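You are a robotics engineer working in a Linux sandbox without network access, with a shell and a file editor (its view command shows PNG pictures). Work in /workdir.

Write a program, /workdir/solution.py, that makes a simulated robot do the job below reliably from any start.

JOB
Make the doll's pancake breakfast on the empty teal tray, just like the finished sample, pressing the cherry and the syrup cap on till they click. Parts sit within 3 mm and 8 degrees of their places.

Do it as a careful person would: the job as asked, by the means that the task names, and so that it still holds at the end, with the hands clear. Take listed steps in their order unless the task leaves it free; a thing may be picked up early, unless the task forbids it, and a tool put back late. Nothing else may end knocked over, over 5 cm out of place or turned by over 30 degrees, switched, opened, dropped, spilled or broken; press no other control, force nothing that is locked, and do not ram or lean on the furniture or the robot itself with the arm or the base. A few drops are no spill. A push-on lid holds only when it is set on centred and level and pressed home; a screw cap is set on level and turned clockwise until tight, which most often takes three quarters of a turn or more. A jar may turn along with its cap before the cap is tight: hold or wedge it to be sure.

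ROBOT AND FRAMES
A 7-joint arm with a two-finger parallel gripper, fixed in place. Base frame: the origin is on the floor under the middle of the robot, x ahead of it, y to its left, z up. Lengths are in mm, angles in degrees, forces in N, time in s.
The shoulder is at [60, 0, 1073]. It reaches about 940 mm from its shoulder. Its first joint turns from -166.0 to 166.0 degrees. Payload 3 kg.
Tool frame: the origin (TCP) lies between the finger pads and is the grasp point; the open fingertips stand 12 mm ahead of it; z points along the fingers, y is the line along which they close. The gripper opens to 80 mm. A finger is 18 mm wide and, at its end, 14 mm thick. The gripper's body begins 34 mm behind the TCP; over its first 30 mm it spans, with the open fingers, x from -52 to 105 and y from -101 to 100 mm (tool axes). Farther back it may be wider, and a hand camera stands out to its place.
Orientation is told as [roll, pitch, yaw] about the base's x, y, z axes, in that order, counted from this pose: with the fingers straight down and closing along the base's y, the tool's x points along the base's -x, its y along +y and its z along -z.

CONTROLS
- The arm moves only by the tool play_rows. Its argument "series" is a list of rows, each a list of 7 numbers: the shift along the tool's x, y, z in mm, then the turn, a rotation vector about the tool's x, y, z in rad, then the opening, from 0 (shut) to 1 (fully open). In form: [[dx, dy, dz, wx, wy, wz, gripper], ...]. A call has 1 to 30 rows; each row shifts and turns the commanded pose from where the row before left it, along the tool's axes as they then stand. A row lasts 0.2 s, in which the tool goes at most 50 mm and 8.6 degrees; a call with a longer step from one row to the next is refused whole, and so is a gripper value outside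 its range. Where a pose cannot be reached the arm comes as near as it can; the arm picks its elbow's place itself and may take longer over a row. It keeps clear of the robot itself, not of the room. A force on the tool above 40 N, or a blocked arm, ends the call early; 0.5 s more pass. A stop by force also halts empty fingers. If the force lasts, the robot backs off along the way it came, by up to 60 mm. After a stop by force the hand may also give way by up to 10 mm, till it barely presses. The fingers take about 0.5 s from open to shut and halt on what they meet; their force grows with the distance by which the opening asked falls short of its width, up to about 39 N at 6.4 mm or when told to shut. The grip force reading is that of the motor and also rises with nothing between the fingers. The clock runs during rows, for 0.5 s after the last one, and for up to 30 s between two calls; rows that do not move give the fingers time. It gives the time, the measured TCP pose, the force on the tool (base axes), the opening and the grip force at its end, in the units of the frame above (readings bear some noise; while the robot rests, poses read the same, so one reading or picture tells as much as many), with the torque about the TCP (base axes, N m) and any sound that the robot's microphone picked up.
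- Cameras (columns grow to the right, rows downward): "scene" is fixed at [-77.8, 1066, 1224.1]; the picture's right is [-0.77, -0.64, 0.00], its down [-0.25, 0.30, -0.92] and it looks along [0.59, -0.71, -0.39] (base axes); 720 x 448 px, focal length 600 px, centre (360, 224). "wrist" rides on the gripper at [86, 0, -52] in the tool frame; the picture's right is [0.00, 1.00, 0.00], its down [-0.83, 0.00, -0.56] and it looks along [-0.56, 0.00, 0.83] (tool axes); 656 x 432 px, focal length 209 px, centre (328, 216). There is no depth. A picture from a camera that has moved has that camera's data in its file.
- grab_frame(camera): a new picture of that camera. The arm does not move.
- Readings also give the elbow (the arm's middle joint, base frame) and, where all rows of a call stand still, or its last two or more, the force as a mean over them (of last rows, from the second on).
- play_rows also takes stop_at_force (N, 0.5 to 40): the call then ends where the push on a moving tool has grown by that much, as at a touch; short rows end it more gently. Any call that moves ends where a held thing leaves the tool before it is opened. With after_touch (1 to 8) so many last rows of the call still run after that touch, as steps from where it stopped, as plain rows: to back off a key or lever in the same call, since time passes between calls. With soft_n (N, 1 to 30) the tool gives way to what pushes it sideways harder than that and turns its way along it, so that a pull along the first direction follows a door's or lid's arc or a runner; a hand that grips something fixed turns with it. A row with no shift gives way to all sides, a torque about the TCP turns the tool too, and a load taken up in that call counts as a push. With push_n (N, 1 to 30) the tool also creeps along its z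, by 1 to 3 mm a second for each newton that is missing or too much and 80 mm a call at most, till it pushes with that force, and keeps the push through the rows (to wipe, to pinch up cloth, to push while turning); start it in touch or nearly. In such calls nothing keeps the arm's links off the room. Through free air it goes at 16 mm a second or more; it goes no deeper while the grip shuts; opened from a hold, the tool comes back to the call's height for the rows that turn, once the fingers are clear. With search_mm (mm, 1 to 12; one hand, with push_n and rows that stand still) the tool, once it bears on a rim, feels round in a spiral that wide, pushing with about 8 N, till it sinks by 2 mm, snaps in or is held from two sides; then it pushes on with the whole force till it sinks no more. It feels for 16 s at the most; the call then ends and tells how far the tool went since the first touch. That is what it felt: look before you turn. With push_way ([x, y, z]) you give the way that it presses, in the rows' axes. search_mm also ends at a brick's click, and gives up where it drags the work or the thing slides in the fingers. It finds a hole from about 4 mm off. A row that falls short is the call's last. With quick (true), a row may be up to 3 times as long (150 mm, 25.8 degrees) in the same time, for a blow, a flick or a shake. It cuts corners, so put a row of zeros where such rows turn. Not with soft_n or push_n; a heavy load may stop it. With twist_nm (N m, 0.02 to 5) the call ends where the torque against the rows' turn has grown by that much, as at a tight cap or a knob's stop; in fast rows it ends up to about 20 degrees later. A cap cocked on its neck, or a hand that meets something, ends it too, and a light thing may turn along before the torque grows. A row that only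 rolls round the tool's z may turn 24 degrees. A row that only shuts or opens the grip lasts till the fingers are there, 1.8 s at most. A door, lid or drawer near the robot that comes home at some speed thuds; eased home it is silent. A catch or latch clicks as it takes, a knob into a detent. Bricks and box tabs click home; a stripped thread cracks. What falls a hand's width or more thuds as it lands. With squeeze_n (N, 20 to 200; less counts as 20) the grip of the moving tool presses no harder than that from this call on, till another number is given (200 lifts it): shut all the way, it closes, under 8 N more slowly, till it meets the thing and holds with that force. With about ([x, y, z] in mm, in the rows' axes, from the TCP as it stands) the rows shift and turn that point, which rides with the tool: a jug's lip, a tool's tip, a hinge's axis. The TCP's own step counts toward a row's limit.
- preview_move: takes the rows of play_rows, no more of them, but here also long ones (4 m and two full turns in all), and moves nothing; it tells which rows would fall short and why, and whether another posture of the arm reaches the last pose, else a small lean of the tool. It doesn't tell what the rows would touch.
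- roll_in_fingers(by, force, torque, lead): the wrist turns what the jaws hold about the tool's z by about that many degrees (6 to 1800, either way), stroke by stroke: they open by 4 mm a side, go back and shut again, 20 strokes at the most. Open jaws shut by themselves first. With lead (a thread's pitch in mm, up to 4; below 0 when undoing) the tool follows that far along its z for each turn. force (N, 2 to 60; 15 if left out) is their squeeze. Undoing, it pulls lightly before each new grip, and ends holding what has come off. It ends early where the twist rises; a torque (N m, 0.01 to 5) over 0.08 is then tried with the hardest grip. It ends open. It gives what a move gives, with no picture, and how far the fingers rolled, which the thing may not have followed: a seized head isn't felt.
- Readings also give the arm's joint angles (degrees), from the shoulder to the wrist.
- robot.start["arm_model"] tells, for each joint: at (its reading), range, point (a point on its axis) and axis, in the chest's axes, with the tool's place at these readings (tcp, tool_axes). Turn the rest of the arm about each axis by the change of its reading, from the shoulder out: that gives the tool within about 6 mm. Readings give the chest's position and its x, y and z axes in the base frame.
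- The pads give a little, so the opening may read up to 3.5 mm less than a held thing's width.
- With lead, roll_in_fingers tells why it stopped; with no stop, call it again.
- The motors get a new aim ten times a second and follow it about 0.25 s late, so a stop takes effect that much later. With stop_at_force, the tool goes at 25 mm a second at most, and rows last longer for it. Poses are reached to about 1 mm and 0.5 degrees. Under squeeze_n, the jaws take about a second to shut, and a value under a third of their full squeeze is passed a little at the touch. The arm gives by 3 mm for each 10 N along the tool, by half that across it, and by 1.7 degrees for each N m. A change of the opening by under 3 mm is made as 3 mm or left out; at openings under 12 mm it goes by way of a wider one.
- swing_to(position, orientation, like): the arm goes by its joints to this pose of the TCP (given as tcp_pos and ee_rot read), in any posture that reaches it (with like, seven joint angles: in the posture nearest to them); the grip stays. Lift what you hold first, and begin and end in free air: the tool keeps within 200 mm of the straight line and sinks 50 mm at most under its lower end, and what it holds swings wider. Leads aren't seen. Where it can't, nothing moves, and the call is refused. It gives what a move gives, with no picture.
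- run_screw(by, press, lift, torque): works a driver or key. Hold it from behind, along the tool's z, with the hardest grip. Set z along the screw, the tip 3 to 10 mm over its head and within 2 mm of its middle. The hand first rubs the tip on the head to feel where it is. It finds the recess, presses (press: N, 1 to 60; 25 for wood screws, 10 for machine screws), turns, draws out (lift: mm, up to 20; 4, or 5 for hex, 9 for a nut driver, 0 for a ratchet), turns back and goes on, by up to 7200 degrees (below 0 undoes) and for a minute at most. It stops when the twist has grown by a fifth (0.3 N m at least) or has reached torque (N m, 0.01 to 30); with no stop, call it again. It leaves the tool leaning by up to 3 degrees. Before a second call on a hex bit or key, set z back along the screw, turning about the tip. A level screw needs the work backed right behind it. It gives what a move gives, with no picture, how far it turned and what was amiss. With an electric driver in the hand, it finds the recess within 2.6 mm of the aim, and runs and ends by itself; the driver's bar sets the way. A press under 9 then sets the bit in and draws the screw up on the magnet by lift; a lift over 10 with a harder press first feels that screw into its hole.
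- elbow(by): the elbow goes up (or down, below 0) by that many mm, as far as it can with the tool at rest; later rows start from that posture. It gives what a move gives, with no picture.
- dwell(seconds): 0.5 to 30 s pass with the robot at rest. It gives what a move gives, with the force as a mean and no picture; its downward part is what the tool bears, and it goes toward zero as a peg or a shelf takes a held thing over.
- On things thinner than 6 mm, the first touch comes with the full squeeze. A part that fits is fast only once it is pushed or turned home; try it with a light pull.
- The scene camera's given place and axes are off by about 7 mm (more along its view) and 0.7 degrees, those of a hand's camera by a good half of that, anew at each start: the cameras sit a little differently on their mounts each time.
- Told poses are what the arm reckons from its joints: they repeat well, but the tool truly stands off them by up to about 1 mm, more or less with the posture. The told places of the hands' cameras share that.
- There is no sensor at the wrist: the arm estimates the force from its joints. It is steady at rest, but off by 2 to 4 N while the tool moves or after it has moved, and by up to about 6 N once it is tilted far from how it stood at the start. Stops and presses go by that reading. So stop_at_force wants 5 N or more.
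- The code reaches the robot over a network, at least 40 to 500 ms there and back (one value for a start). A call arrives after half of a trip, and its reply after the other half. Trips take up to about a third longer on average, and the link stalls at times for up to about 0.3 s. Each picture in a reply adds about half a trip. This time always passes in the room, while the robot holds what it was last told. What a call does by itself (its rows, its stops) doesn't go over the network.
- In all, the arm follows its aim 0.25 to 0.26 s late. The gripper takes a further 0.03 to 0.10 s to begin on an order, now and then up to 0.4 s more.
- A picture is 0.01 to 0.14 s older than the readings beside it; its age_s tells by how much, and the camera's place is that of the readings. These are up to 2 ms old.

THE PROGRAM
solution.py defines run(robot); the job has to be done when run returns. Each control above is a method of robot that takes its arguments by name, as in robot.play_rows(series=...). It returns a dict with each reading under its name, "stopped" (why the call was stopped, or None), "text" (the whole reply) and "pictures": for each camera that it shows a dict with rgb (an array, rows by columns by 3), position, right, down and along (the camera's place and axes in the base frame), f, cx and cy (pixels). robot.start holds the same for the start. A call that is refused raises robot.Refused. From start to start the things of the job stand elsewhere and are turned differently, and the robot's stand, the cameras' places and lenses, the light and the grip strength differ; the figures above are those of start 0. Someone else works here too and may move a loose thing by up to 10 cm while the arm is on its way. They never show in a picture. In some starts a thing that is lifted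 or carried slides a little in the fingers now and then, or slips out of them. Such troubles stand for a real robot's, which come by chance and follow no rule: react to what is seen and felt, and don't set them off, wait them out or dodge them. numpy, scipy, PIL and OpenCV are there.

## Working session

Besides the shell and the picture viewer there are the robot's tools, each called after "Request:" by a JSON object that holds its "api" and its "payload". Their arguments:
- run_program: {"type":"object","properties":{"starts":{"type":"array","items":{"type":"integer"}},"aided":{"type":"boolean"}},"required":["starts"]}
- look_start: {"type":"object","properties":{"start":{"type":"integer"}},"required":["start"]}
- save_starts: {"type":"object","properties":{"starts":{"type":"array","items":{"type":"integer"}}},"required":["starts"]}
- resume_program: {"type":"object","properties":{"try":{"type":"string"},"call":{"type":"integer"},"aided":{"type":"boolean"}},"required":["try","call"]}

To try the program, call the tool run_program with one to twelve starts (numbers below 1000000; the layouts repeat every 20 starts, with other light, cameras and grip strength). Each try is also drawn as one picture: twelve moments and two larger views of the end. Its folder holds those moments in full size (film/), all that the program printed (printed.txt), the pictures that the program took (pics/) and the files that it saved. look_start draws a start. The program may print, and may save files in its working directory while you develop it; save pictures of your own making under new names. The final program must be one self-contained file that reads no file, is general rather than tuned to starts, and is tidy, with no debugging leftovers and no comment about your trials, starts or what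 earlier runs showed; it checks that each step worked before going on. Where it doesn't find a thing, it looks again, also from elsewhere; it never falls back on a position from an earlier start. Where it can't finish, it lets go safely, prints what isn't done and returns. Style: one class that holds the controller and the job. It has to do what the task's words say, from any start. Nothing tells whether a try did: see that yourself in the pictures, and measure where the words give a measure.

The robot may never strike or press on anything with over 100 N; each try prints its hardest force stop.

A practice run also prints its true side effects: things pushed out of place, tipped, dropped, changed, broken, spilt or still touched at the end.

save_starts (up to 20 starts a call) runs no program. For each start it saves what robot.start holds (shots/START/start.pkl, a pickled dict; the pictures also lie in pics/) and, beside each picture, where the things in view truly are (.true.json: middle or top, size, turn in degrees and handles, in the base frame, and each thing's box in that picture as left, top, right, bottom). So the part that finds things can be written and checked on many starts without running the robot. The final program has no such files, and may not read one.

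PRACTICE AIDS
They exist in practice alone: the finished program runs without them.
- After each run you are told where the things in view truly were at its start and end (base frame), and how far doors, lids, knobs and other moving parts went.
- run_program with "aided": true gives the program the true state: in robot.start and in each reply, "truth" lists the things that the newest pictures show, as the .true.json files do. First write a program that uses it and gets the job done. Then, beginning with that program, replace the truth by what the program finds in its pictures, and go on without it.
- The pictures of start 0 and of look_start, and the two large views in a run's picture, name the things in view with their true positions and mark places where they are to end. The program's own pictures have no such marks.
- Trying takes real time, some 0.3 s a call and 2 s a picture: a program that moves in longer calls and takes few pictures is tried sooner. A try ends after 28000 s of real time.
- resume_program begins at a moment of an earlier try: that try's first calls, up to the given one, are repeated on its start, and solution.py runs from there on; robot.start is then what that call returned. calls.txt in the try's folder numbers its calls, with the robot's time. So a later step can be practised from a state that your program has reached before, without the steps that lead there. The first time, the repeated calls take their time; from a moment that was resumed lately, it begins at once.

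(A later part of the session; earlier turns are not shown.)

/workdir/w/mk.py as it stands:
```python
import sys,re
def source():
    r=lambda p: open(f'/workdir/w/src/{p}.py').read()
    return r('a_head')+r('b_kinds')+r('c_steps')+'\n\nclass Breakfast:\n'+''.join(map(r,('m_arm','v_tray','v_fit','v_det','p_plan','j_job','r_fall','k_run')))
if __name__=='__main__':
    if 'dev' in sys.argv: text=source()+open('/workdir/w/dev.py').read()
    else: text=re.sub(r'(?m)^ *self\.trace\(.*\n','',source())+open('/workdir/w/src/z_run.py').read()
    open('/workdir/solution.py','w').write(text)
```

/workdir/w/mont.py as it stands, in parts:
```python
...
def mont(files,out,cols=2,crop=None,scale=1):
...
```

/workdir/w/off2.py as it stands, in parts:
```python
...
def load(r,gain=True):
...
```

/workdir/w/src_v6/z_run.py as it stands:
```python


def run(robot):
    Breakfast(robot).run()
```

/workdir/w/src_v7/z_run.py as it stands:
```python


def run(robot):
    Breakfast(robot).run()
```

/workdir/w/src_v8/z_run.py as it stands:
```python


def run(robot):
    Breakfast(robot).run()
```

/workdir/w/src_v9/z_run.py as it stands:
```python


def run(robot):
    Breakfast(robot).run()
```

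View /workdir/runs/050_start9000/film.png

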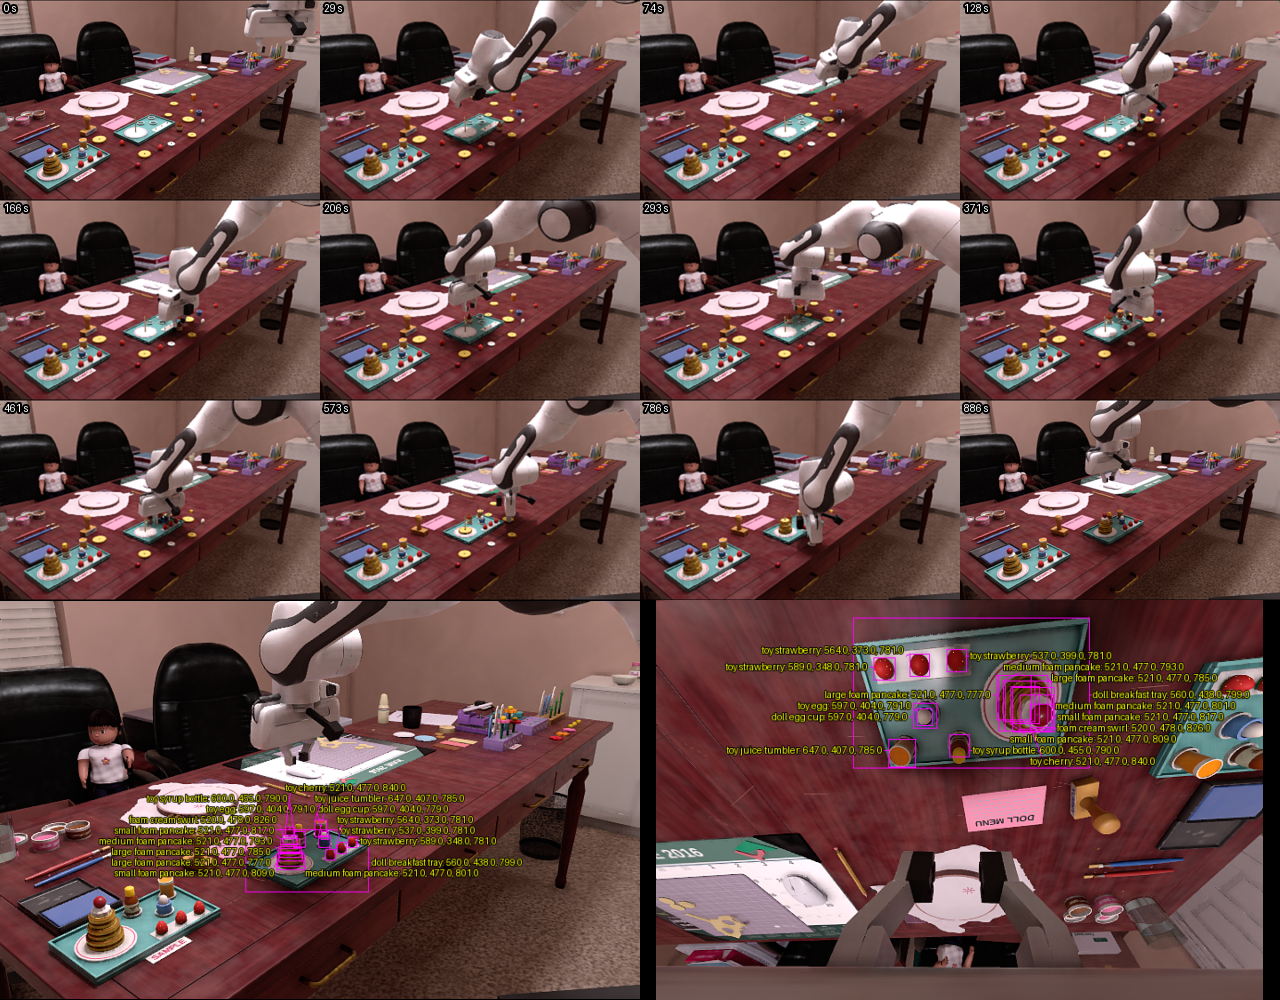

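```bash
cd /workdir/runs/050_start9000; ls; ls film; ls pics | wc -l; head -c 1500 calls.txt; cat printed.txt; cat /workdir/w/dev.py
```

```text
calls.txt
film
film.png
pics
printed.txt
solution.py
00_0s.png
01_29s.png
02_74s.png
03_128s.png
04_166s.png
05_206s.png
06_293s.png
07_371s.png
08_461s.png
09_573s.png
10_786s.png
11_886s.png
202
1 3.3 s play_rows
2 3.5 s grab_frame
3 6.2 s play_rows
4 6.4 s grab_frame
5 10.0 s play_rows
6 10.3 s grab_frame
7 14.7 s play_rows
8 14.9 s grab_frame
9 18.4 s play_rows
10 18.8 s grab_frame
11 22.5 s play_rows
12 22.8 s grab_frame
13 26.5 s play_rows
14 26.8 s grab_frame
15 28.7 s play_rows
16 28.9 s grab_frame
17 39.4 s play_rows
18 41.0 s play_rows
19 45.5 s play_rows
20 47.3 s play_rows
21 53.5 s play_rows
22 53.7 s grab_frame
23 56.1 s play_rows
24 56.4 s grab_frame
25 58.9 s play_rows
26 59.2 s grab_frame
27 61.5 s play_rows
28 61.8 s grab_frame
29 68.7 s play_rows
30 69.0 s grab_frame
31 71.1 s play_rows
32 71.4 s grab_frame
33 73.5 s play_rows
34 73.8 s grab_frame
35 76.0 s play_rows
36 76.2 s grab_frame
37 78.5 s play_rows
38 78.8 s grab_frame
39 81.1 s play_rows
40 81.4 s grab_frame
41 112.4 s elbow
42 119.3 s play_rows
43 121.1 s play_rows
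44 121.4 s grab_frame
45 123.3 s play_rows
46 124.7 s play_rows
47 125.0 s grab_frame
48 127.9 s play_rows
49 131.3 s play_rows
50 133.4 s play_rows
51 135.2 s play_rows
52 135.5 s grab_frame
53 137.3 s play_rows
54 139.2 s play_rows
55 140.6 s play_rows
56 140.9 s grab_frame
57 142.7 s play_rows
58 145.5 s play_rows
59 147.3 s play_rows
60 148.7 s play_rows
61 150.1 s play_rows
62 156.9 s play_rows
63 158.3 s play_rows
64 162.6 s play_rows
65 164.3 s play_rows
66 165.9 s play_rows
67 167.4 s play_rows
68 169.2 s elbow
69 171.0 s play_rows
70 171.2 s grab_frame
71 173.1 s play_rows
72 174.5 s play_rows
73 174.8 s grab_frame
74 1the syrup bottle does not go onto its seat
the bottle's label faces the wrong way
The breakfast is made.


import pickle, time
NAMES={'large foam pancake':LARGE,'medium foam pancake':MEDIUM,'small foam pancake':SMALL,'foam cream swirl':CREAM,'toy strawberry':STRAWBERRY,'doll egg cup':CUP,'toy egg':EGG,'toy juice tumbler':TUMBLER,'toy syrup bottle':BOTTLE,'toy cherry':CHERRY}
class Spy:
    def __init__(s,r): s.r=r; s.start=r.start; s.Refused=r.Refused; s.truth=r.start.get('truth',[]); s.n=0; s.pics=0; s.calls=open('moves.txt','w'); s.owner=None; s.clock=0
    def __getattr__(s,k):
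        def f(**kw):
            o=getattr(s.r,k)(**kw); s.n+=1; s.truth=o.get('truth',s.truth); s.pics+=k=='grab_frame'; s.clock=o.get('clock',s.clock)
            if k!='grab_frame':
                print(s.n,len(kw.get('series',[])),kw.get('stop_at_force'),o['clock'],o['tcp_pos'],o['ee_rot'],o['ft_force'],o['gripper_width'],o['finger_force'],'q',o['joint angles'][2],k if k!='play_rows' else '',o['stopped'],[l for l in o['text'].split('\n') if l.startswith('out of')] or '',[l for l in o['text'].split('\n') if l.startswith('heard')],s.owner.inhand_truth(o) if s.owner else '',file=s.calls,flush=True)
            return o
        return f
def fmt(x):
    if isinstance(x,np.ndarray): return str(np.round(x,1).tolist()).replace(' ','')
    if isinstance(x,(float,np.floating)): return f'{x:.2f}'
    if isinstance(x,Step): return x.kind.name
    if isinstance(x,Kind): return x.name
    if isinstance(x,(tuple,list)): return '('+','.join(map(fmt,x))+')'
    if isinstance(x,SimpleNamespace): return '{'+' '.join(f'{k}={fmt(v)}' for k,v in vars(x).items())+'}'
    return str(x)
class Dev(Breakfast):
    def __init__(s,robot):
        s.out=open('trace.txt','w'); s.views=[]; super().__init__(Spy(robot)); s.robot.owner=s
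    def trace(s,tag,**k):
        if 'tray' in k: k['tray']=k['tray']-s.tray
        print(f'[{s.robot.n} p{s.robot.pics} t{s.robot.clock:.0f}]',tag,' '.join(f'{a}={fmt(b)}' for a,b in k.items()),file=s.out,flush=True)
    def inhand_truth(s,o):
        if not s.held: return ''
        p=np.array(o['tcp_pos']); R=tool_axes(*o['ee_rot'][::-1])
        T=[t for t in s.robot.truth if NAMES.get(t['name']) is s.held.kind]
        if not T: return ''
        t=min(T,key=lambda t:np.linalg.norm(t['centre']-p))
        return f"| {s.held.kind.name} {fmt((t['centre']-p)@R)} tilt {t['tilt']} yaw {t['yaw']}"
    def label_error(s,views,foot):
        e=super().label_error(views,foot); T=[t for t in s.robot.truth if 'bottle' in t['name']]
        s.trace('labelfit',n=len(views),e=e,true=T and wrapped(s.tray[3]-T[0]['yaw'])); return e
    def look(s):
        v=super().look(); s.views.append(dict(n=s.robot.n,told=v.told,tcp=s.tcp,tool=s.tool,width=s.width,held=s.held and dict(vars(s.held),kind=s.held.kind.name),truth=s.robot.truth)); return v
    def find_tray(s):
        super().find_tray(); s.trace('tray',pose=s.tray,mount=s.mount,gain=s.gain)
    def survey(s,*a,**k):
        t=time.process_time(); super().survey(*a,**k)
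        s.trace('survey',cpu=time.process_time()-t,n=len(s.loose),samples=[np.r_[in_tray(s.tray,x[:3])[:2],x[3]-s.tray[3]] for x in s.samples],clutter=len(s.clutter),loose=[(p.kind.name[:8],round(float(p.score),2),in_tray(s.tray,p.foot)[:2].round().astype(int)) for p in s.loose])
    def plan_grasp(s,part,*a,**k):
        p=super().plan_grasp(part,*a,**k); s.trace('grasp',kind=part.kind,at=part.foot,score=part.score,room=p.room,att=p.attitude); return p
    def pick(s,*a,**k):
        super().pick(*a,**k); s.trace('picked',yaw=s.held.yaw,foot=s.held.foot,w=s.width)
    def judge(s):
        s.look_down(on_tray(s.tray,(0,-60,0)),260); T=s.robot.truth
        tr=[t for t in T if 'tray' in t['name']]
        if not tr: return
        tray=np.r_[tr[0]['centre'][:2],760,tr[0]['yaw']]; bad=[]; worst=0
        for st in STEPS:
            c=[t for t in T if NAMES.get(t['name']) is st.kind]
            if st.kind is CAP: continue
            if not c: bad.append(st.kind.name+' unseen'); continue
            want=np.add(st.seat,[0,0,st.kind.height/2]); t=min(c,key=lambda t:np.linalg.norm(in_tray(tray,t['centre'])-want)); off=in_tray(tray,t['centre'])-want
            s.trace('judge',kind=st.kind,off=off,tilt=t['tilt'],yaw=wrapped(t['yaw']-tray[3]))
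            worst=max(worst,np.linalg.norm(off))
            if np.linalg.norm(off)>2.6 or t['tilt']>5 or (st.kind is BOTTLE and abs(wrapped(t['yaw']-tray[3]))>7): bad.append(f"{st.kind.name[:8]} {np.linalg.norm(off):.0f} t{t['tilt']}"+(f" yaw {wrapped(t['yaw']-tray[3])}" if st.kind is BOTTLE else ''))
        print('JUDGE',bad,f'{worst:.1f} t={s.robot.clock:.0f} pics={s.robot.pics}')
    def run(s):
        try:
            super().run()
            if s.robot.truth: s.judge()
        finally:
            pickle.dump(dict(views=s.views,mount=s.mount,gain=s.gain,tray=s.tray,samples=s.samples,clutter=s.clutter,truth0=s.robot.start.get('truth')),open('log.pkl','wb'))
def run(robot):
    Dev(robot).run()
```

```bash
cd /workdir/runs/050_start9000; awk '$2>440 && $2<600' calls.txt | tr '\n' ';'; ls pics | head -8; cat /workdir/w/mont.py; python - <<'EOF'
import json,glob
for f in sorted(glob.glob('pics/*wrist.json'))[45:75]:
    j=json.load(open(f)); print(f,[round(x) for x in j['position']],[round(x,2) for x in j['along']], j.get('clock'))
EOF
```

```text
208 441.7 s play_rows;209 443.7 s play_rows;210 445.9 s play_rows;211 447.7 s play_rows;212 449.9 s play_rows;213 453.3 s play_rows;214 454.5 s play_rows;215 454.7 s grab_frame;216 456.5 s play_rows;217 459.5 s play_rows;218 460.9 s play_rows;219 462.5 s play_rows;220 463.9 s play_rows;221 464.2 s grab_frame;222 465.9 s play_rows;223 468.5 s play_rows;224 468.8 s grab_frame;225 470.7 s play_rows;226 472.1 s play_rows;227 472.4 s grab_frame;228 475.1 s play_rows;229 477.1 s play_rows;230 479.1 s play_rows;231 481.1 s play_rows;232 482.6 s play_rows;233 486.0 s play_rows;234 487.4 s play_rows;235 491.5 s play_rows;236 491.8 s grab_frame;237 493.4 s play_rows;238 497.0 s play_rows;239 498.6 s play_rows;240 500.2 s play_rows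;241 501.6 s play_rows;242 503.2 s play_rows;243 503.4 s grab_frame;244 507.2 s play_rows;245 507.4 s grab_frame;246 511.2 s play_rows;247 511.5 s grab_frame;248 515.2 s play_rows;249 515.5 s grab_frame;250 518.5 s grab_frame;251 520.0 s play_rows;252 521.3 s elbow;253 525.8 s play_rows;254 526.1 s grab_frame;255 528.2 s play_rows;256 529.6 s play_rows;257 529.9 s grab_frame;258 533.2 s play_rows;259 534.9 s play_rows;260 537.0 s play_rows;261 538.8 s play_rows;262 541.0 s play_rows;263 542.8 s play_rows;264 544.8 s play_rows;265 546.4 s play_rows;266 546.7 s grab_frame;267 548.5 s play_rows;268 551.6 s play_rows;269 553.2 s play_rows;270 555.0 s play_rows;271 556.6 s play_rows;272 558.4 s play_rows;273 560.0 s play_rows;274 561.6 s play_rows;275 561.9 s grab_frame;276 563.4 s play_rows;277 566.4 s play_rows;278 566.7 s grab_frame;279 568.7 s play_rows;280 570.1 s play_rows;281 570.4 s grab_frame;282 573.5 s play_rows;283 575.1 s play_rows;284 577.2 s play_rows;285 579.2 s play_rows;286 582.0 s play_rows;287 584.5 s play_rows;288 586.3 s play_rows;289 588.1 s play_rows;290 588.4 s grab_frame;291 590.2 s play_rows;292 593.1 s play_rows;293 599.7 s play_rows;000_scene.json
000_scene.png
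000_wrist.json
000_wrist.png
002_wrist.json
002_wrist.png
005_wrist.json
005_wrist.png
import sys
from PIL import Image
def mont(files,out,cols=2,crop=None,scale=1):
    ims=[Image.open(f).convert('RGB') if isinstance(f,str) else Image.fromarray(f) for f in files]
    if crop: ims=[i.crop(crop) for i in ims]
    if scale!=1: ims=[i.resize((int(i.width*scale),int(i.height*scale)),Image.BICUBIC) for i in ims]
    w=max(i.width for i in ims);h=max(i.height for i in ims)
    W=Image.new('RGB',(w*cols,h*((len(ims)+cols-1)//cols)))
    for k,i in enumerate(ims): W.paste(i,((k%cols)*w,(k//cols)*h))
    W.save(out)
pics/194_wrist.json [713, 58, 881] [0.32, 0.46, -0.83] None
pics/202_wrist.json [512, 442, 859] [0.34, -0.45, -0.83] None
pics/209_wrist.json [512, 442, 898] [0.34, -0.45, -0.83] None
pics/214_wrist.json [504, 564, 932] [-0.09, 0.55, -0.83] None
pics/217_wrist.json [466, 477, 880] [-0.1, 0.55, -0.83] None
pics/228_wrist.json [548, 424, 858] [0.27, -0.49, -0.83] None
pics/235_wrist.json [548, 424, 899] [0.26, -0.5, -0.83] None
pics/238_wrist.json [624, 255, 933] [0.23, 0.5, -0.83] None
pics/242_wrist.json [641, 152, 880] [0.24, 0.51, -0.83] None
pics/250_wrist.json [520, 365, 862] [0.5, 0.25, -0.83] None
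pics/257_wrist.json [520, 364, 896] [0.5, 0.25, -0.83] None
pics/260_wrist.json [535, 255, 932] [0.2, 0.53, -0.83] None
pics/263_wrist.json [560, 153, 880] [0.2, 0.52, -0.83] None
pics/273_wrist.json [524, 450, 875] [0.47, -0.31, -0.83] None
pics/280_wrist.json [545, 473, 907] [0.34, -0.45, -0.83] None
pics/282_wrist.json [527, 351, 908] [0.45, 0.34, -0.83] None
pics/284_wrist.json [648, 334, 908] [-0.33, 0.45, -0.83] None
pics/287_wrist.json [665, 455, 908] [-0.45, -0.34, -0.83] None
pics/288_wrist.json [665, 455, 908] [-0.45, -0.34, -0.83] None
pics/292_wrist.json [472, 588, 934] [-0.53, 0.18, -0.83] None
pics/295_wrist.json [572, 618, 880] [-0.53, 0.18, -0.83] None
pics/305_wrist.json [593, 429, 919] [-0.47, 0.31, -0.83] None
pics/314_wrist.json [593, 428, 915] [-0.47, 0.32, -0.82] None
pics/317_wrist.json [569, 297, 932] [0.08, 0.56, -0.82] None
pics/320_wrist.json [616, 204, 882] [0.08, 0.55, -0.83] None
pics/330_wrist.json [572, 408, 919] [-0.33, 0.45, -0.83] None
pics/338_wrist.json [572, 408, 908] [-0.33, 0.45, -0.83] None
pics/341_wrist.json [828, 380, 959] [-0.24, 0.05, -0.97] None
pics/344_wrist.json [876, 307, 908] [-0.24, 0.05, -0.97] None
pics/355_wrist.json [579, 451, 948] [-0.22, 0.1, -0.97] None
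```

```bash
cd /workdir/w; python - <<'EOF'
from mont import mont
R='/workdir/runs/050_start9000/pics/'
import glob
print(sorted(f[-14:-10] for f in glob.glob(R+'*wrist.png'))[:24])
mont([R+f'{k}_wrist.png' for k in ('292','295','305','314')],'a.png')
EOF
```

```text
['/000', '/002', '/005', '/007', '/010', '/012', '/015', '/017', '/020', '/029', '/031', '/034', '/036', '/039', '/041', '/043', '/046', '/048', '/051', '/057', '/060', '/067', '/071', '/088']
```

View /workdir/w/a.png

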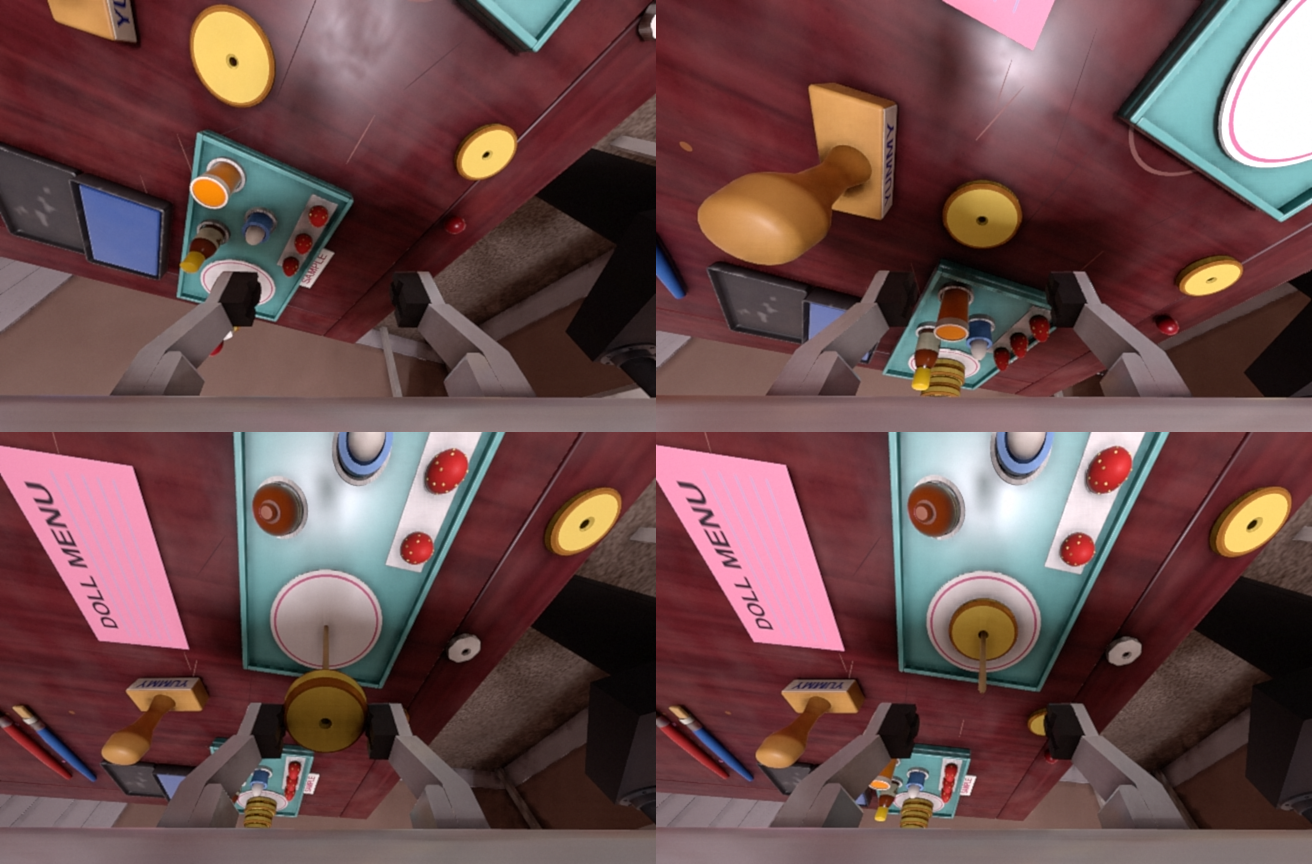

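```bash
cd /workdir/w; python mk.py dev; ls /workdir/runs | awk -F'start' '{ if ($2%20==0) print }'
```

```text
003_start0
011_start0
015_start20
023_start2000
026_start3180
031_start4000
043_start6000
045_start6000
050_start9000
```

Request:
{"api": "run_program", "payload": {"starts": [9000], "aided": true}}

```text
start 9000: the program ran to its end; ended at 936 s after 494 calls; force stops 0; side effects: none; picture: runs/051_start9000/film.png
truly, at the start (base frame, mm): doll breakfast tray middle [558.0, 474.0, 799.0], turned -45.0 degrees; large foam pancake middle [490.0, 646.0, 764.0], turned -106.0 degrees; large foam pancake middle [628.0, 289.0, 764.0], turned -2.0 degrees; medium foam pancake middle [815.0, 321.0, 764.0], turned -119.0 degrees; medium foam pancake middle [374.0, 487.0, 764.0], turned -23.0 degrees; small foam pancake middle [683.0, 366.0, 764.0], turned -90.0 degrees; small foam pancake middle [488.0, 303.0, 764.0], turned -147.0 degrees; foam cream swirl middle [431.0, 390.0, 765.0], turned 100.0 degrees; toy strawberry middle [404.0, 432.0, 770.0], turned 134.0 degrees; toy strawberry middle [450.0, 563.0, 770.0], turned -163.0 degrees; toy strawberry middle [762.0, 129.0, 770.0], turned 131.0 degrees; doll egg cup middle [678.0, 230.0, 770.0], turned 130.0 degrees; toy egg middle [591.0, 235.0, 771.0], turned -69.0 degrees; toy juice tumbler middle [862.0, 215.0, 776.0], turned 95.0 degrees; toy syrup bottle middle [535.0, 343.0, 781.0], turned 75.0 degrees; toy cherry middle [309.0, 511.0, 768.0], turned 112.0 degrees
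truly, at the end (base frame, mm): doll breakfast tray middle [557.0, 444.0, 799.0], turned -46.0 degrees; large foam pancake middle [519.0, 483.0, 785.0], turned -133.0 degrees; large foam pancake middle [519.0, 484.0, 777.0], turned 52.0 degrees; medium foam pancake middle [519.0, 483.0, 793.0], turned -134.0 degrees; medium foam pancake middle [519.0, 483.0, 801.0], turned -4.0 degrees; small foam pancake middle [519.0, 483.0, 817.0], turned -77.0 degrees; small foam pancake middle [519.0, 483.0, 809.0], turned -99.0 degrees; foam cream swirl middle [519.0, 484.0, 826.0], turned 136.0 degrees; toy strawberry middle [535.0, 405.0, 781.0], turned -97.0 degrees; toy strawberry middle [560.0, 379.0, 781.0], turned 40.0 degrees; toy strawberry middle [585.0, 354.0, 781.0], turned -40.0 degrees; doll egg cup middle [594.0, 410.0, 779.0], turned 92.0 degrees; toy egg middle [595.0, 409.0, 791.0], turned -169.0 degrees; toy juice tumbler middle [645.0, 412.0, 785.0], turned -89.0 degrees; toy syrup bottle middle [597.0, 461.0, 790.0], turned -50.0 degrees; toy cherry middle [519.0, 483.0, 840.0], turned 129.0 degrees
the syrup bottle does not go onto its seat
the bottle's label faces the wrong way
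the strawberry slipped out
The breakfast is made.
JUDGE [] 1.9 t=936 pics=113
```

```bash
cd /workdir/runs/051_start9000; grep -v "judge\|labelfit" trace.txt | cut -c1-260 | head -90 | grep -n "survey\|grasp\|tray pose\|trouble"; python - <<'EOF'
import pickle,numpy as np
L=pickle.load(open('log.pkl','rb'))
c=L['clutter']; print(len(c), L['tray'])
for z in np.unique(c[:,2].round()):
    p=c[c[:,2].round()==z]; print(z-760,len(p),p[:,:2].round().astype(int).tolist()[:40])
EOF
```

```text
1:[16 p8 t29] tray pose=[557.6,443.7,760.5,314.2] mount=[1.0,5.2,3.9,-0.4,-0.1,-0.3] gain=[1.399999976158142,1.600000023841858,1.7000000476837158]
3:[40 p18 t79] survey cpu=20.34 n=16 samples=([-351.8,36.7,1.2]) clutter=17 loose=((syrup ca,0.98,[242,-21]),(large pa,0.96,[161,-58]),(medium p,0.95,[268,99]),(medium p,0.94,[-159,-101]),(large pa,0.92,[-191,93]),(small pa,0.91,[144,36]),(cream,0.91,[-49,-129])
4:[40 p18 t79] grasp kind=syrup bottle at=[535.4,342.5,760.2] score=0.74 room=11.72 att=(45.78,0)
9:[60 p22 t136] trouble text=the syrup bottle does not go onto its seat
10:[67 p22 t155] grasp kind=syrup bottle at=[535.2,342.4,760.1] score=0.50 room=11.09 att=(220.79,0)
19:[94 p30 t204] trouble text=the bottle's label faces the wrong way
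20:[95 p30 t206] grasp kind=syrup bottle at=[598.1,460.4,769.2] score=1.00 room=2.97 att=(145.56,0)
27:[117 p36 t240] grasp kind=tumbler at=[863.2,214.7,760.3] score=0.72 room=41.37 att=(179.96,20)
33:[138 p40 t283] grasp kind=strawberry at=[404.1,431.1,760.2] score=0.80 room=15.77 att=(96.42,0)
39:[158 p44 t321] grasp kind=strawberry at=[450.7,562.2,760.2] score=0.66 room=18.33 att=(100.22,0)
45:[182 p48 t367] grasp kind=strawberry at=[762.2,128.2,760.2] score=0.66 room=31.11 att=(55.35,0)
48:[194 p50 t390] trouble text=the strawberry slipped out
49:[215 p60 t424] survey cpu=24.16 n=13 samples=([-351.8,36.7,1.2]) clutter=13 loose=((large pa,1.00,[161,-58]),(small pa,1.00,[52,-148]),(medium p,1.00,[268,99]),(syrup ca,0.98,[242,-20]),(large pa,0.95,[-191,93]),(medium p,0.94,[-159,-101]),(cream,0.92,[-49,-12
50:[215 p60 t424] grasp kind=strawberry at=[763.5,129.4,760.2] score=0.71 room=50.00 att=(85.42,0)
56:[235 p64 t488] grasp kind=egg cup at=[677.9,229.7,760.4] score=0.81 room=18.66 att=(65.39,0)
62:[256 p68 t525] grasp kind=egg at=[591.6,234.2,760.3] score=0.78 room=29.03 att=(68.78,0)
68:[285 p76 t574] grasp kind=large pancake at=[628.6,288.5,760.5] score=1.00 room=10.00 att=(71.91,0)
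74:[307 p80 t617] grasp kind=large pancake at=[491.0,645.8,760.3] score=0.95 room=11.77 att=(166.29,0)
80:[329 p84 t657] grasp kind=medium pancake at=[815.7,320.4,760.4] score=1.00 room=50.00 att=(167.98,20)
86:[355 p88 t704] grasp kind=medium pancake at=[374.3,486.8,760.4] score=0.94 room=12.28 att=(102.17,0)
13 [557.64851976 443.6787853  760.25       314.24513443]
38.0 12 [[534, 683], [547, 696], [538, 679], [547, 687], [542, 674], [547, 679], [551, 683], [546, 670], [551, 674], [555, 678], [551, 666], [555, 670]]
48.0 1 [[546, 670]]
```

```bash
cd /workdir/runs; python - <<'EOF'
import pickle,numpy as np,glob
for d in sorted(glob.glob('04[356]_*')):
    try: L=pickle.load(open(d+'/log.pkl','rb'))
    except Exception as e: print(d,'none'); continue
    c=L['clutter']; t=L['tray']
    print(d,int(d.split('start')[1])%20,len(c),[int((np.abs(c[:,2]-t[2]-z)<3).sum()) for z in range(38,90,10)], np.median(c[:,:2],axis=0).round() if len(c) else '', np.round(L['gain'],2))
EOF
cd /workdir/w; cat base.py | head -60; cat ut.py | head -60
```

```text
043_start6000 0 24 [16, 5, 2, 1, 0, 0] [544. 679.] [1.14 1.35 1.44]
043_start6001 1 184 [42, 32, 32, 33, 27, 18] [411. 757.] [1.48 1.71 1.66]
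043_start6002 2 110 [27, 14, 17, 26, 19, 7] [483. 546.] [1.26 1.56 1.7 ]
043_start6003 3 60 [17, 8, 15, 14, 6, 0] [410. 691.] [1.19 1.46 1.52]
043_start6004 4 62 [16, 9, 16, 16, 5, 0] [371. 656.] [1.38 1.71 1.77]
043_start6005 5 33 [19, 12, 2, 0, 0, 0] [551. 683.] [1.37 1.59 1.61]
043_start6006 6 45 [21, 10, 7, 6, 1, 0] [545. 683.] [1.31 1.56 1.64]
043_start6007 7 72 [34, 24, 10, 4, 0, 0] [456. 633.] [1.21 1.41 1.41]
043_start6008 8 176 [45, 35, 33, 38, 18, 7] [490. 602.] [1.2  1.33 1.33]
043_start6009 9 107 [28, 18, 22, 20, 11, 8] [482. 612.] [1.3  1.54 1.52]
043_start6011 11 59 [14, 6, 15, 17, 7, 0] [340. 694.] [1.45 1.62 1.64]
043_start6017 17 207 [41, 36, 41, 40, 31, 18] [485. 688.] [1.38 1.67 1.8 ]
045_start1058 18 58 [13, 7, 14, 16, 8, 0] [337. 692.] [1.41 1.64 1.7 ]
045_start206 6 53 [21, 14, 13, 5, 0, 0] [549. 688.] [1.62 2.03 2.13]
045_start2063 3 61 [16, 8, 15, 16, 6, 0] [410. 691.] [1.32 1.63 1.75]
045_start3159 19 78 [13, 8, 13, 23, 12, 9] [443. 511.] [1.37 1.54 1.57]
045_start5094 14 73 [16, 9, 17, 16, 8, 7] [676. 253.] [1.45 1.6  1.53]
045_start6000 0 23 [16, 4, 2, 1, 0, 0] [544. 679.] [1.14 1.35 1.44]
045_start6002 2 111 [28, 15, 19, 23, 19, 7] [482. 546.] [1.27 1.57 1.71]
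045_start7005 5 40 [17, 14, 8, 1, 0, 0] [550. 683.] [1.4  1.65 1.69]
045_start7007 7 67 [15, 9, 14, 16, 8, 5] [442. 656.] [1.21 1.45 1.49]
045_start7010 10 62 [17, 8, 15, 16, 6, 0] [409. 619.] [1.39 1.69 1.69]
045_start7012 12 40 [21, 13, 4, 2, 0, 0] [583. 648.] [1.15 1.44 1.52]
045_start7016 16 186 [41, 37, 35, 33, 26, 14] [407. 763.] [1.34 1.58 1.62]
046_start7016 16 184 [41, 35, 37, 32, 25, 14] [407. 763.] [1.28 1.49 1.51]
046_start8001 1 183 [48, 34, 34, 31, 25, 11] [408. 762.] [1.44 1.67 1.72]
046_start8004 4 64 [17, 10, 14, 16, 7, 0] [372. 656.] [1.44 1.71 1.75]
046_start8008 8 180 [52, 40, 34, 27, 18, 9] [486. 612.] [1.35 1.59 1.59]
046_start8009 9 103 [27, 18, 21, 19, 10, 8] [482. 613.] [1.32 1.6  1.68]
046_start8011 11 62 [16, 8, 15, 16, 7, 0] [339. 691.] [1.41 1.62 1.68]
046_start8013 13 68 [17, 8, 15, 17, 8, 3] [444. 655.] [1.24 1.49 1.62]
046_start8014 14 62 [13, 9, 16, 17, 7, 0] [678. 249.] [1.25 1.44 1.45]
046_start8015 15 29 [18, 9, 2, 0, 0, 0] [513. 718.] [1.38 1.59 1.61]
046_start8017 17 140 [33, 27, 26, 28, 18, 8] [483. 691.] [1.37 1.6  1.63]
046_start8018 18 67 [17, 9, 15, 17, 9, 0] [336. 691.] [1.36 1.6  1.72]
046_start8019 19 96 [15, 10, 14, 24, 22, 11] [438. 511.] [1.27 1.58 1.68]
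import numpy as np, pickle, time, math
from scipy.spatial.transform import Rotation as Rot
R0=np.diag([-1.,1,-1])
def rot_of(e): return Rot.from_euler('xyz',e,degrees=True).as_matrix()@R0
def ori(yaw,pitch=0,roll=0): return rot_of([roll,pitch,yaw])
CAM=np.array([86.,0,-52.4])
class B:
    def __init__(s,robot):
        s.r=robot; s.upd(robot.start); s.g=min(1.0,robot.start['gripper_width']/80); s.log=[]
        if s.g>.98: s.g=1.
        s.Rw=s.R
    def upd(s,o):
        s.o=o
        if 'tcp_pos' in o:
            s.p=np.array(o['tcp_pos'],float); s.R=rot_of(o['ee_rot'])
    def rows(s,p,R,g,step=45,ang=8):
        p0=s.p; Ra=s.R
        rv=Rot.from_matrix(Ra.T@R).as_rotvec()
        n=max(1,int(math.ceil(max(np.linalg.norm(p-p0)/step,np.degrees(np.linalg.norm(rv))/ang))))
        out=[]
        for i in range(n):
            Ri=Ra@Rot.from_rotvec(rv*i/n).as_matrix()
            out.append([float(x) for x in (*(Ri.T@(p-p0)/n),*(rv/n),g)])
        return out
    def go(s,p,R=None,g=None,step=45,tail=0,**kw):
        p=np.array(p,float); R=s.Rw if R is None else R
        s.Rw=R
        if g is not None: s.g=g
        rows=s.rows(p,R,s.g,step)+[[0,0,0,0,0,0,s.g]]*tail
        for i in range(0,len(rows),30):
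            t=time.time()
            o=s.r.play_rows(series=rows[i:i+30],**kw); s.upd(o)
            if o['stopped']: break
        ex=[l for l in o['text'].split('\n') if l.split(':')[0] not in ('clock','tcp_pos','ee_rot','ft_force','torque','gripper_width','finger_force','joint angles','elbow',"joints allow a turn about the tool's z of",'chest position','chest axes')]
        print('go',np.round(p,1),'err',np.round(s.p-p,2),np.round(np.degrees(Rot.from_matrix(s.R@R.T).as_rotvec()),2),'F',o['ft_force'],'w',o['gripper_width'],o['finger_force'],o['stopped'],'t',o['clock'],ex)
        return o
    def grip(s,w,**kw):
        s.g=w/80
        o=s.r.play_rows(series=[[0,0,0,0,0,0,s.g]]*2,**kw); s.upd(o)
        print('grip',w,o['gripper_width'],o['finger_force'],o['ft_force'],o['tcp_pos'],o['stopped'],o['clock'])
        return o
    def shot(s,tag='',cam='wrist'):
        o=s.r.grab_frame(camera=cam)
        pic=o['pictures'][cam]
        s.log.append(dict(tag=tag,pic=pic,p=s.p.copy(),R=s.R.copy(),o={k:v for k,v in o.items() if k!='pictures'},last={k:v for k,v in s.o.items() if k!='pictures'}))
        return o
    def look(s,target,yaw,dist,tilt,tag=''):
        "camera axis through target, tilt from vertical"
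        R=ori(yaw,34.1-tilt)
        ax=R@np.array([-0.5608,0,0.828])
        s.go(np.array(target)-ax*dist-R@CAM,R,tail=1)
        return s.shot(tag)
    def save(s,n='log.pkl'): pickle.dump(s.log,open(n,'wb'))
import numpy as np, pickle, cv2
from mont import mont
def load(r): return pickle.load(open(f'../runs/{r}/log.pkl','rb'))
def proj(pic,P):
    d=np.array(P,float)-pic['position']; z=d@pic['along']
    return np.stack([pic['cx']+pic['f']*(d@pic['right'])/z, pic['cy']+pic['f']*(d@pic['down'])/z],-1)
def ortho(pic,c,yaw,z,hx,hy,s=4):
    a=np.radians(yaw); u=np.array([np.cos(a),np.sin(a),0]); v=np.array([-np.sin(a),np.cos(a),0])
    X,Y=np.meshgrid(np.arange(-hx,hx,1/s),np.arange(hy,-hy,-1/s))
    P=np.array([c[0],c[1],z])+X[...,None]*u+Y[...,None]*v
    m=(proj(pic,P)-.5).astype('float32')
    return cv2.remap(pic['rgb'],m[...,0],m[...,1],cv2.INTER_CUBIC)
```

```bash
cd /workdir/w; python - <<'EOF'
from mont import mont
R='/workdir/runs/050_start9000/pics/'
mont([R+f'{k}_wrist.png' for k in ('029','031','034','043','046','048','051','041')],'a.png')
EOF
```

```text
(no output)
```

View /workdir/w/a.png

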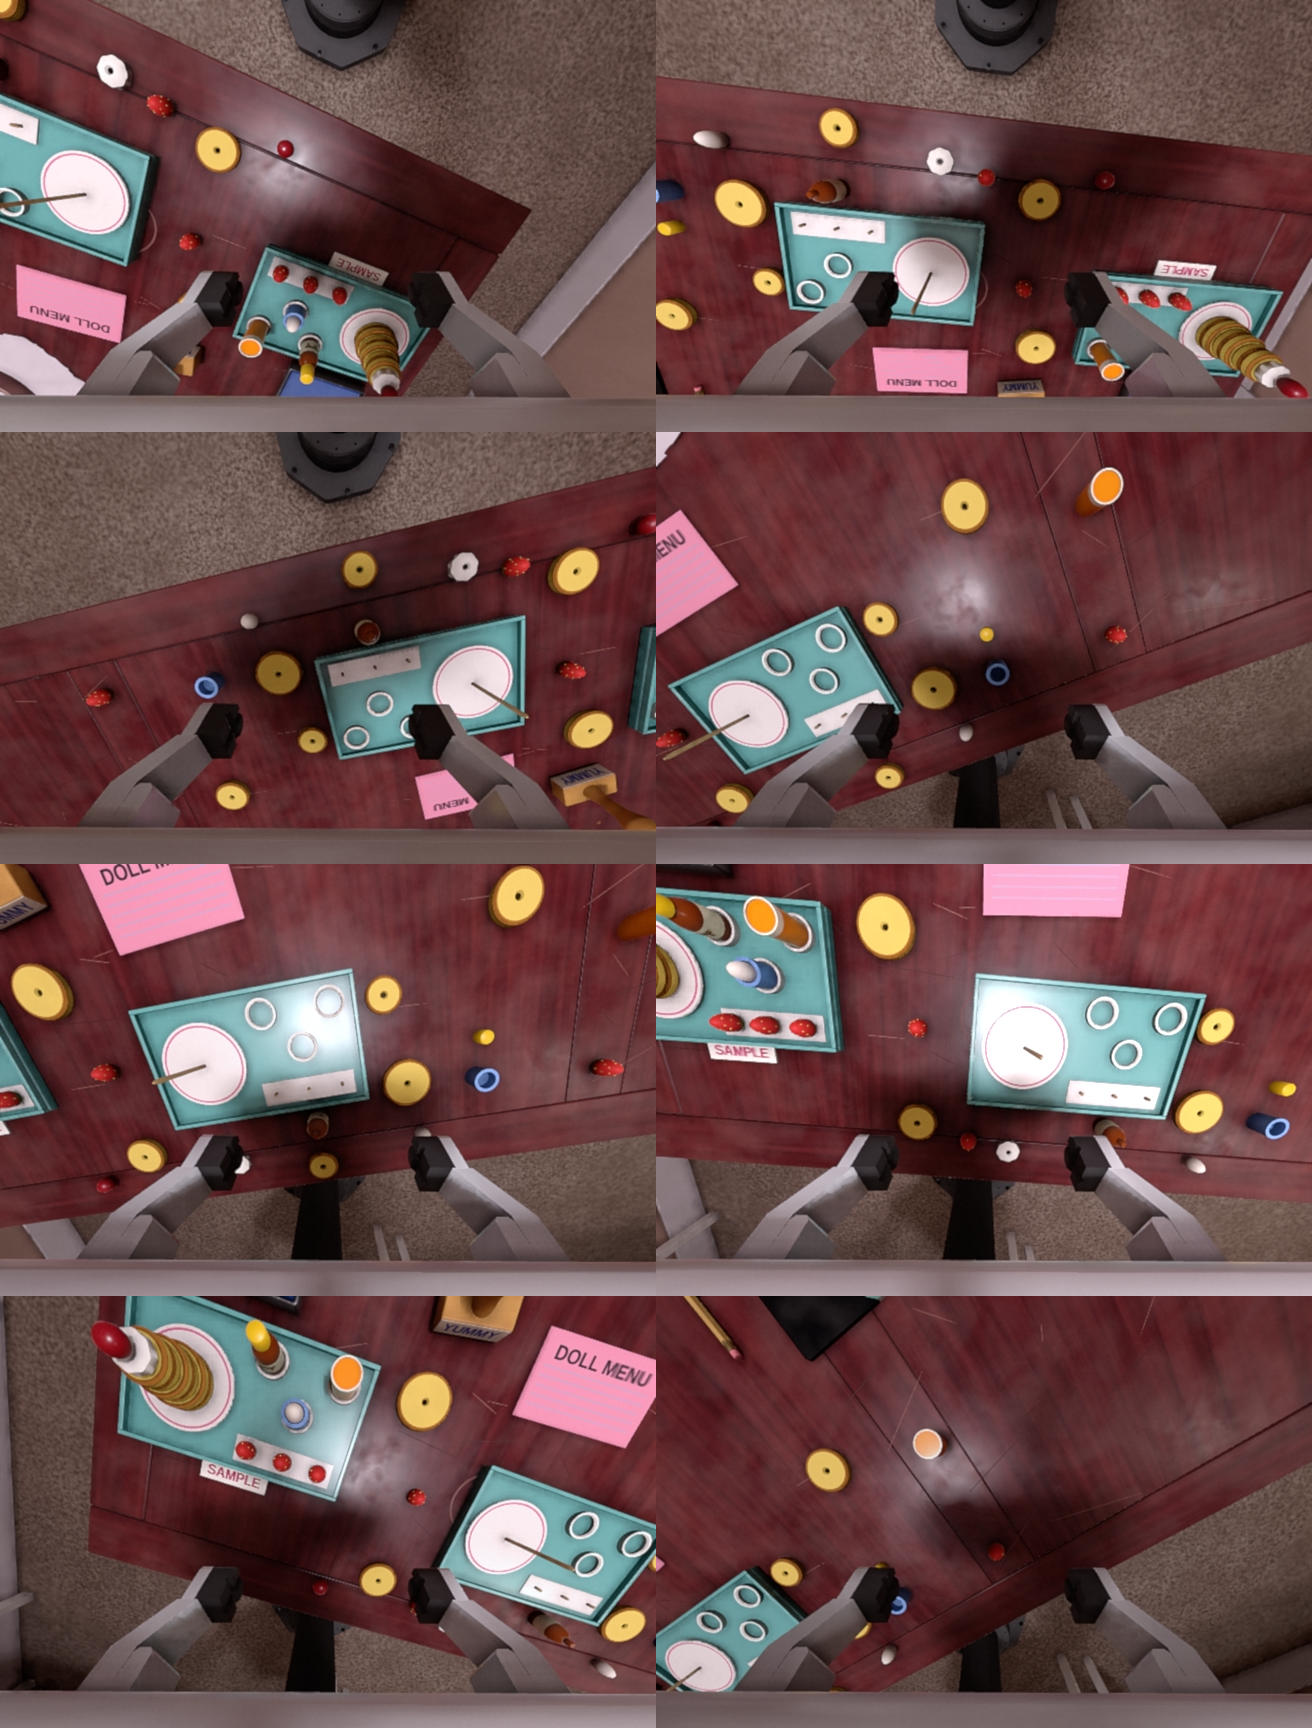

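```bash
cd /workdir/w; grep -l "make_view\|carve" *.py; cat u30.py | head -50; cat src/j_job.py | sed -n 1,45p
```

```text
ed7.py
final_a.py
off.py
off2.py
sol_015.py
t4.py
u11.py
u3.py
u9.py
x7.py
from off2 import *
import re,sys
r=sys.argv[1]; a,c=int(sys.argv[2]),int(sys.argv[3])
b,V,d=load(r)
for l in open(f'../runs/{r}/moves.txt'):
    w=l.split(); n=int(w[0])
    if not a<=n<=c: continue
    L=[eval(x) for x in re.findall(r'\[[-0-9., ]+\]',l)]
    tcp,rot,F=map(np.array,L[:3]); R=tool_axes(*rot[::-1])
    m=re.search(r'\| (.*?) \[(.*?)\] tilt (\d+)',l)
    s=''
    if m: p=np.array(eval(m.group(2))); s=f'part {(in_tray(b.tray,tcp+R@p)-[-55,0,0]).round(1)} inhand {p} tilt {m.group(3)}'
    print(n,w[1],w[2],(in_tray(b.tray,tcp)-[-55,0,0]).round(1),'F',F,s,'STOP' if 'stopped' in l else '')

    # ------------------------------------------------------------------ the table

    def survey(self, spots):
        """Looks over the table: notes the sample, the loose parts and tall clutter."""
        self.rise()
        self.opening = 80.0
        views = [self.look_down(on_tray(self.tray, (u, v, 0)), 230) for u, v in spots]
        if not self.samples:
            trays = [fit for view in views for fit in self.seek_tray(view, self.tray[2])
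                     if np.linalg.norm(fit[1][:2] - self.tray[:2]) > TRAY_SIZE[1]]
            self.samples = [max(trays, key=lambda fit: fit[2])[1]] if trays else []
        self.note(views)
        self.clutter = self.carve(views)

    def things(self):
        """The kind and foot of every part whose place is known."""
        return ([(part.kind, part.foot) for part in self.loose]
                + [(step.kind, on_tray(self.tray, step.seat)) for step in self.placed]
                + [(step.kind, on_tray(sample, step.seat)) for sample in self.samples for step in STEPS])

    def carve(self, views):
        """Points high enough to meet the hand's body that look wooden from every side."""
        points = on_tray(self.tray, np.mgrid[-500:560:6, -300:260:6, 38:90:10].reshape(3, -1).T)
        seen, wooden = np.zeros(len(points)), np.zeros(len(points))
        for view in views:
            free, pixels = view.free.copy(), self.project(view, points).reshape(-1, 6, 2)
            for kind, foot in self.things():
                ends = np.vstack([circle(0, 0, kind.radius + 3, z, 12)[0] for z in (0, kind.height + 2)])
                cv2.fillConvexPoly(free, cv2.convexHull(np.int32(self.project(view, foot + ends))), 0)
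            red, green, blue = self.sample(view.rgb, pixels, cv2.INTER_LINEAR).reshape(-1, 3).T
            shown = self.sample(free, pixels, cv2.INTER_NEAREST).ravel() > 0
            seen += shown
            wooden += shown & (green > 1.3 * blue + 2) & (red > 1.1 * green)
        return points[(seen >= 2) & (wooden > 0.8 * seen)]

    def on_a_tray(self, foot):
        return any((np.abs(in_tray(tray, foot)[:2]) < TRAY_SIZE / 2 + 4).all() for tray in [self.tray, *self.samples])

    def note(self, views, centre=None):
        """Brings the list of loose parts up to date with what the views show."""
        for part in self.loose:
            if sum(self.shows(view, part.kind, part.foot) for view in views) >= 2:
                part.foot, score = self.rate(views, part.kind, part.foot)
                part.score = max(score, part.score) if score > 0.3 else 0
```

```bash
cd /workdir/w; cat off2.py; cat u11.py | head -50; sed -n 68,100p src/j_job.py; sed -n 1,20p src/m_arm.py
```

```text
import numpy as np, pickle, cv2, time, glob, json
from PIL import Image
from mont import mont
import mk
G={}; exec(compile(mk.source(),'built','exec'),G); globals().update({k:v for k,v in G.items() if not k.startswith('__')})
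np.set_printoptions(precision=2,suppress=True,linewidth=170)
def load(r,gain=True):
    d=pickle.load(open(f'../runs/{r}/log.pkl','rb'))
    b=Breakfast.__new__(Breakfast); b.mount=d['mount']; b.tray=d['tray']; b.samples=d['samples']; b.clutter=d['clutter']; b.gain=d['gain']; b.loose=[]; b.placed={}; b.shoulder=np.array([60,0,1073.]); b.held=None
    files=sorted(glob.glob(f'../runs/{r}/pics/*wrist.png'),key=lambda f:int(f.split('/')[-1].split('_')[0]))[-len(d['views']):]
    def V(i):
        m=d['views'][i]; b.tcp=m['tcp']; b.tool=m['tool']; b.width=m['width']; p,A=m['told']
        v=b.make_view(dict(rgb=np.array(Image.open(files[i]).convert('RGB')),position=p,right=A[:,0],down=A[:,1],along=A[:,2],f=208.7,cx=328,cy=216),m['width']); v.rgb*=b.gain; v.file=files[i]; v.meta=m
        return v
    return b,V,d
def crop(b,v,kind,foot,axes=np.eye(3),half=45,scale=3,dots=True,gamma=.7):
    P,px,n=b.outline(v,kind,foot,axes); c=px.mean(0).round().astype(int)
    im=cv2.getRectSubPix(v.rgb,(2*half+1,2*half+1),tuple(map(float,c))); im=np.uint8(255*np.clip(im/255,0,1)**gamma)
    im=cv2.resize(im,None,fx=scale,fy=scale,interpolation=cv2.INTER_CUBIC)
    if dots:
        for p in px[::2]: cv2.circle(im,tuple(((p-c+half+.5)*scale-.5).round().astype(int).tolist()),1,(0,255,0),-1)
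    return im
from off2 import *
b,V,d=load('017_start311')
for tag,p,rot,w,pic in pickle.load(open('../runs/020_start311/x.pkl','rb')):
    b.tcp=np.array(p); b.tool=tool_axes(*rot[::-1]); v=b.make_view(pic,w); v.rgb*=b.gain
    tray,m=b.fit_tray(v,b.tray,(8,5,3,2))
    print(tag,((on_tray(tray,(*SPINDLE,0))-b.tcp)@b.tool)[:2],tray-b.tray,m)

    def approach(self, step, part):
        """Brings the open hand over a part and measures it afresh; returns it and where to grip."""
        kind = step.kind
        spin = self.label_error(part.views, part.foot)[0] if kind is BOTTLE else None
        plan = self.plan_grasp(part, on_tray(self.tray, step.seat), spin)
        axes, spot, earlier = tool_axes(*plan.attitude), part.foot, part.views
        self.rise()
        self.straighten()
        self.opening = 2 * kind.radius + 10
        above = np.r_[spot[:2], self.tray[2] + TRAVEL]
        aside = 60 * axes[:, 1] * np.sign(axes[:, 1] @ (self.tcp - spot) + 0.1)
        views = [self.look_from(above + aside + (axes @ CAMERA) * UP, [plan.attitude])]
        self.move(above)
        self.move(spot + 68 * UP)
        views.append(self.look())
        self.note(views, spot)
        parts = [part for part in self.loose if part.kind is kind and np.linalg.norm(part.foot - spot) < 10]
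        if not parts:
            raise Trouble(f"the {kind.name} is not where it was seen")
        part = parts[0]
        part.foot, _ = self.rate(views, kind, part.foot)
        self.trace("near", foot=part.foot, kind=kind, scores=[self.rate([view], kind, part.foot)[1] for view in views])
        if self.rate([view for view in views if self.shows(view, kind, part.foot)][-1:], kind, part.foot)[1] < 0.3:
            self.forget(part)
            raise Trouble(f"the {kind.name} does not show clearly")
        if self.clearance(self.obstacles(part), part.foot + plan.offset, axes,
                          self.hand_boxes(self.opening)) < min(plan.room - 1, 3):
            raise Trouble(f"something stands too near the {kind.name}")
        part.views = views + earlier
        self.tried.append(plan.attitude[0])
        return part, part.foot + plan.offset

    """The arm's controller, its eyes and the job."""

    def __init__(self, robot):
        self.robot = robot
        self.shoulder = np.add(robot.start["arm_model"]["point"][1], robot.start["chest position"])
        self.clicked = False
        self.read(robot.start)
        self.aim, self.aim_axes, self.opening = self.tcp, self.tool, 80.0
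        self.bearing = tool_angles(self.tool)[:2]  # the yaw and pitch that moves keep to
        self.mount = np.zeros(6)            # the wrist camera's shift (mm) and turn (0.01 rad)
        self.gain = np.ones(3, np.float32)  # its white balance
        self.tray, self.samples, self.clutter = None, [], np.zeros((0, 3))
        self.loose, self.placed, self.cleared = [], [], []
        self.mishaps = {kind: [] for kind in KINDS}  # where things went wrong with each kind
        self.held, self.tried, self.misses = None, [], 0

    # ------------------------------------------------------------------ the arm

    def read(self, reply):
        self.tcp, self.tool = np.array(reply["tcp_pos"], float), tool_axes(*reply["ee_rot"][::-1])
```

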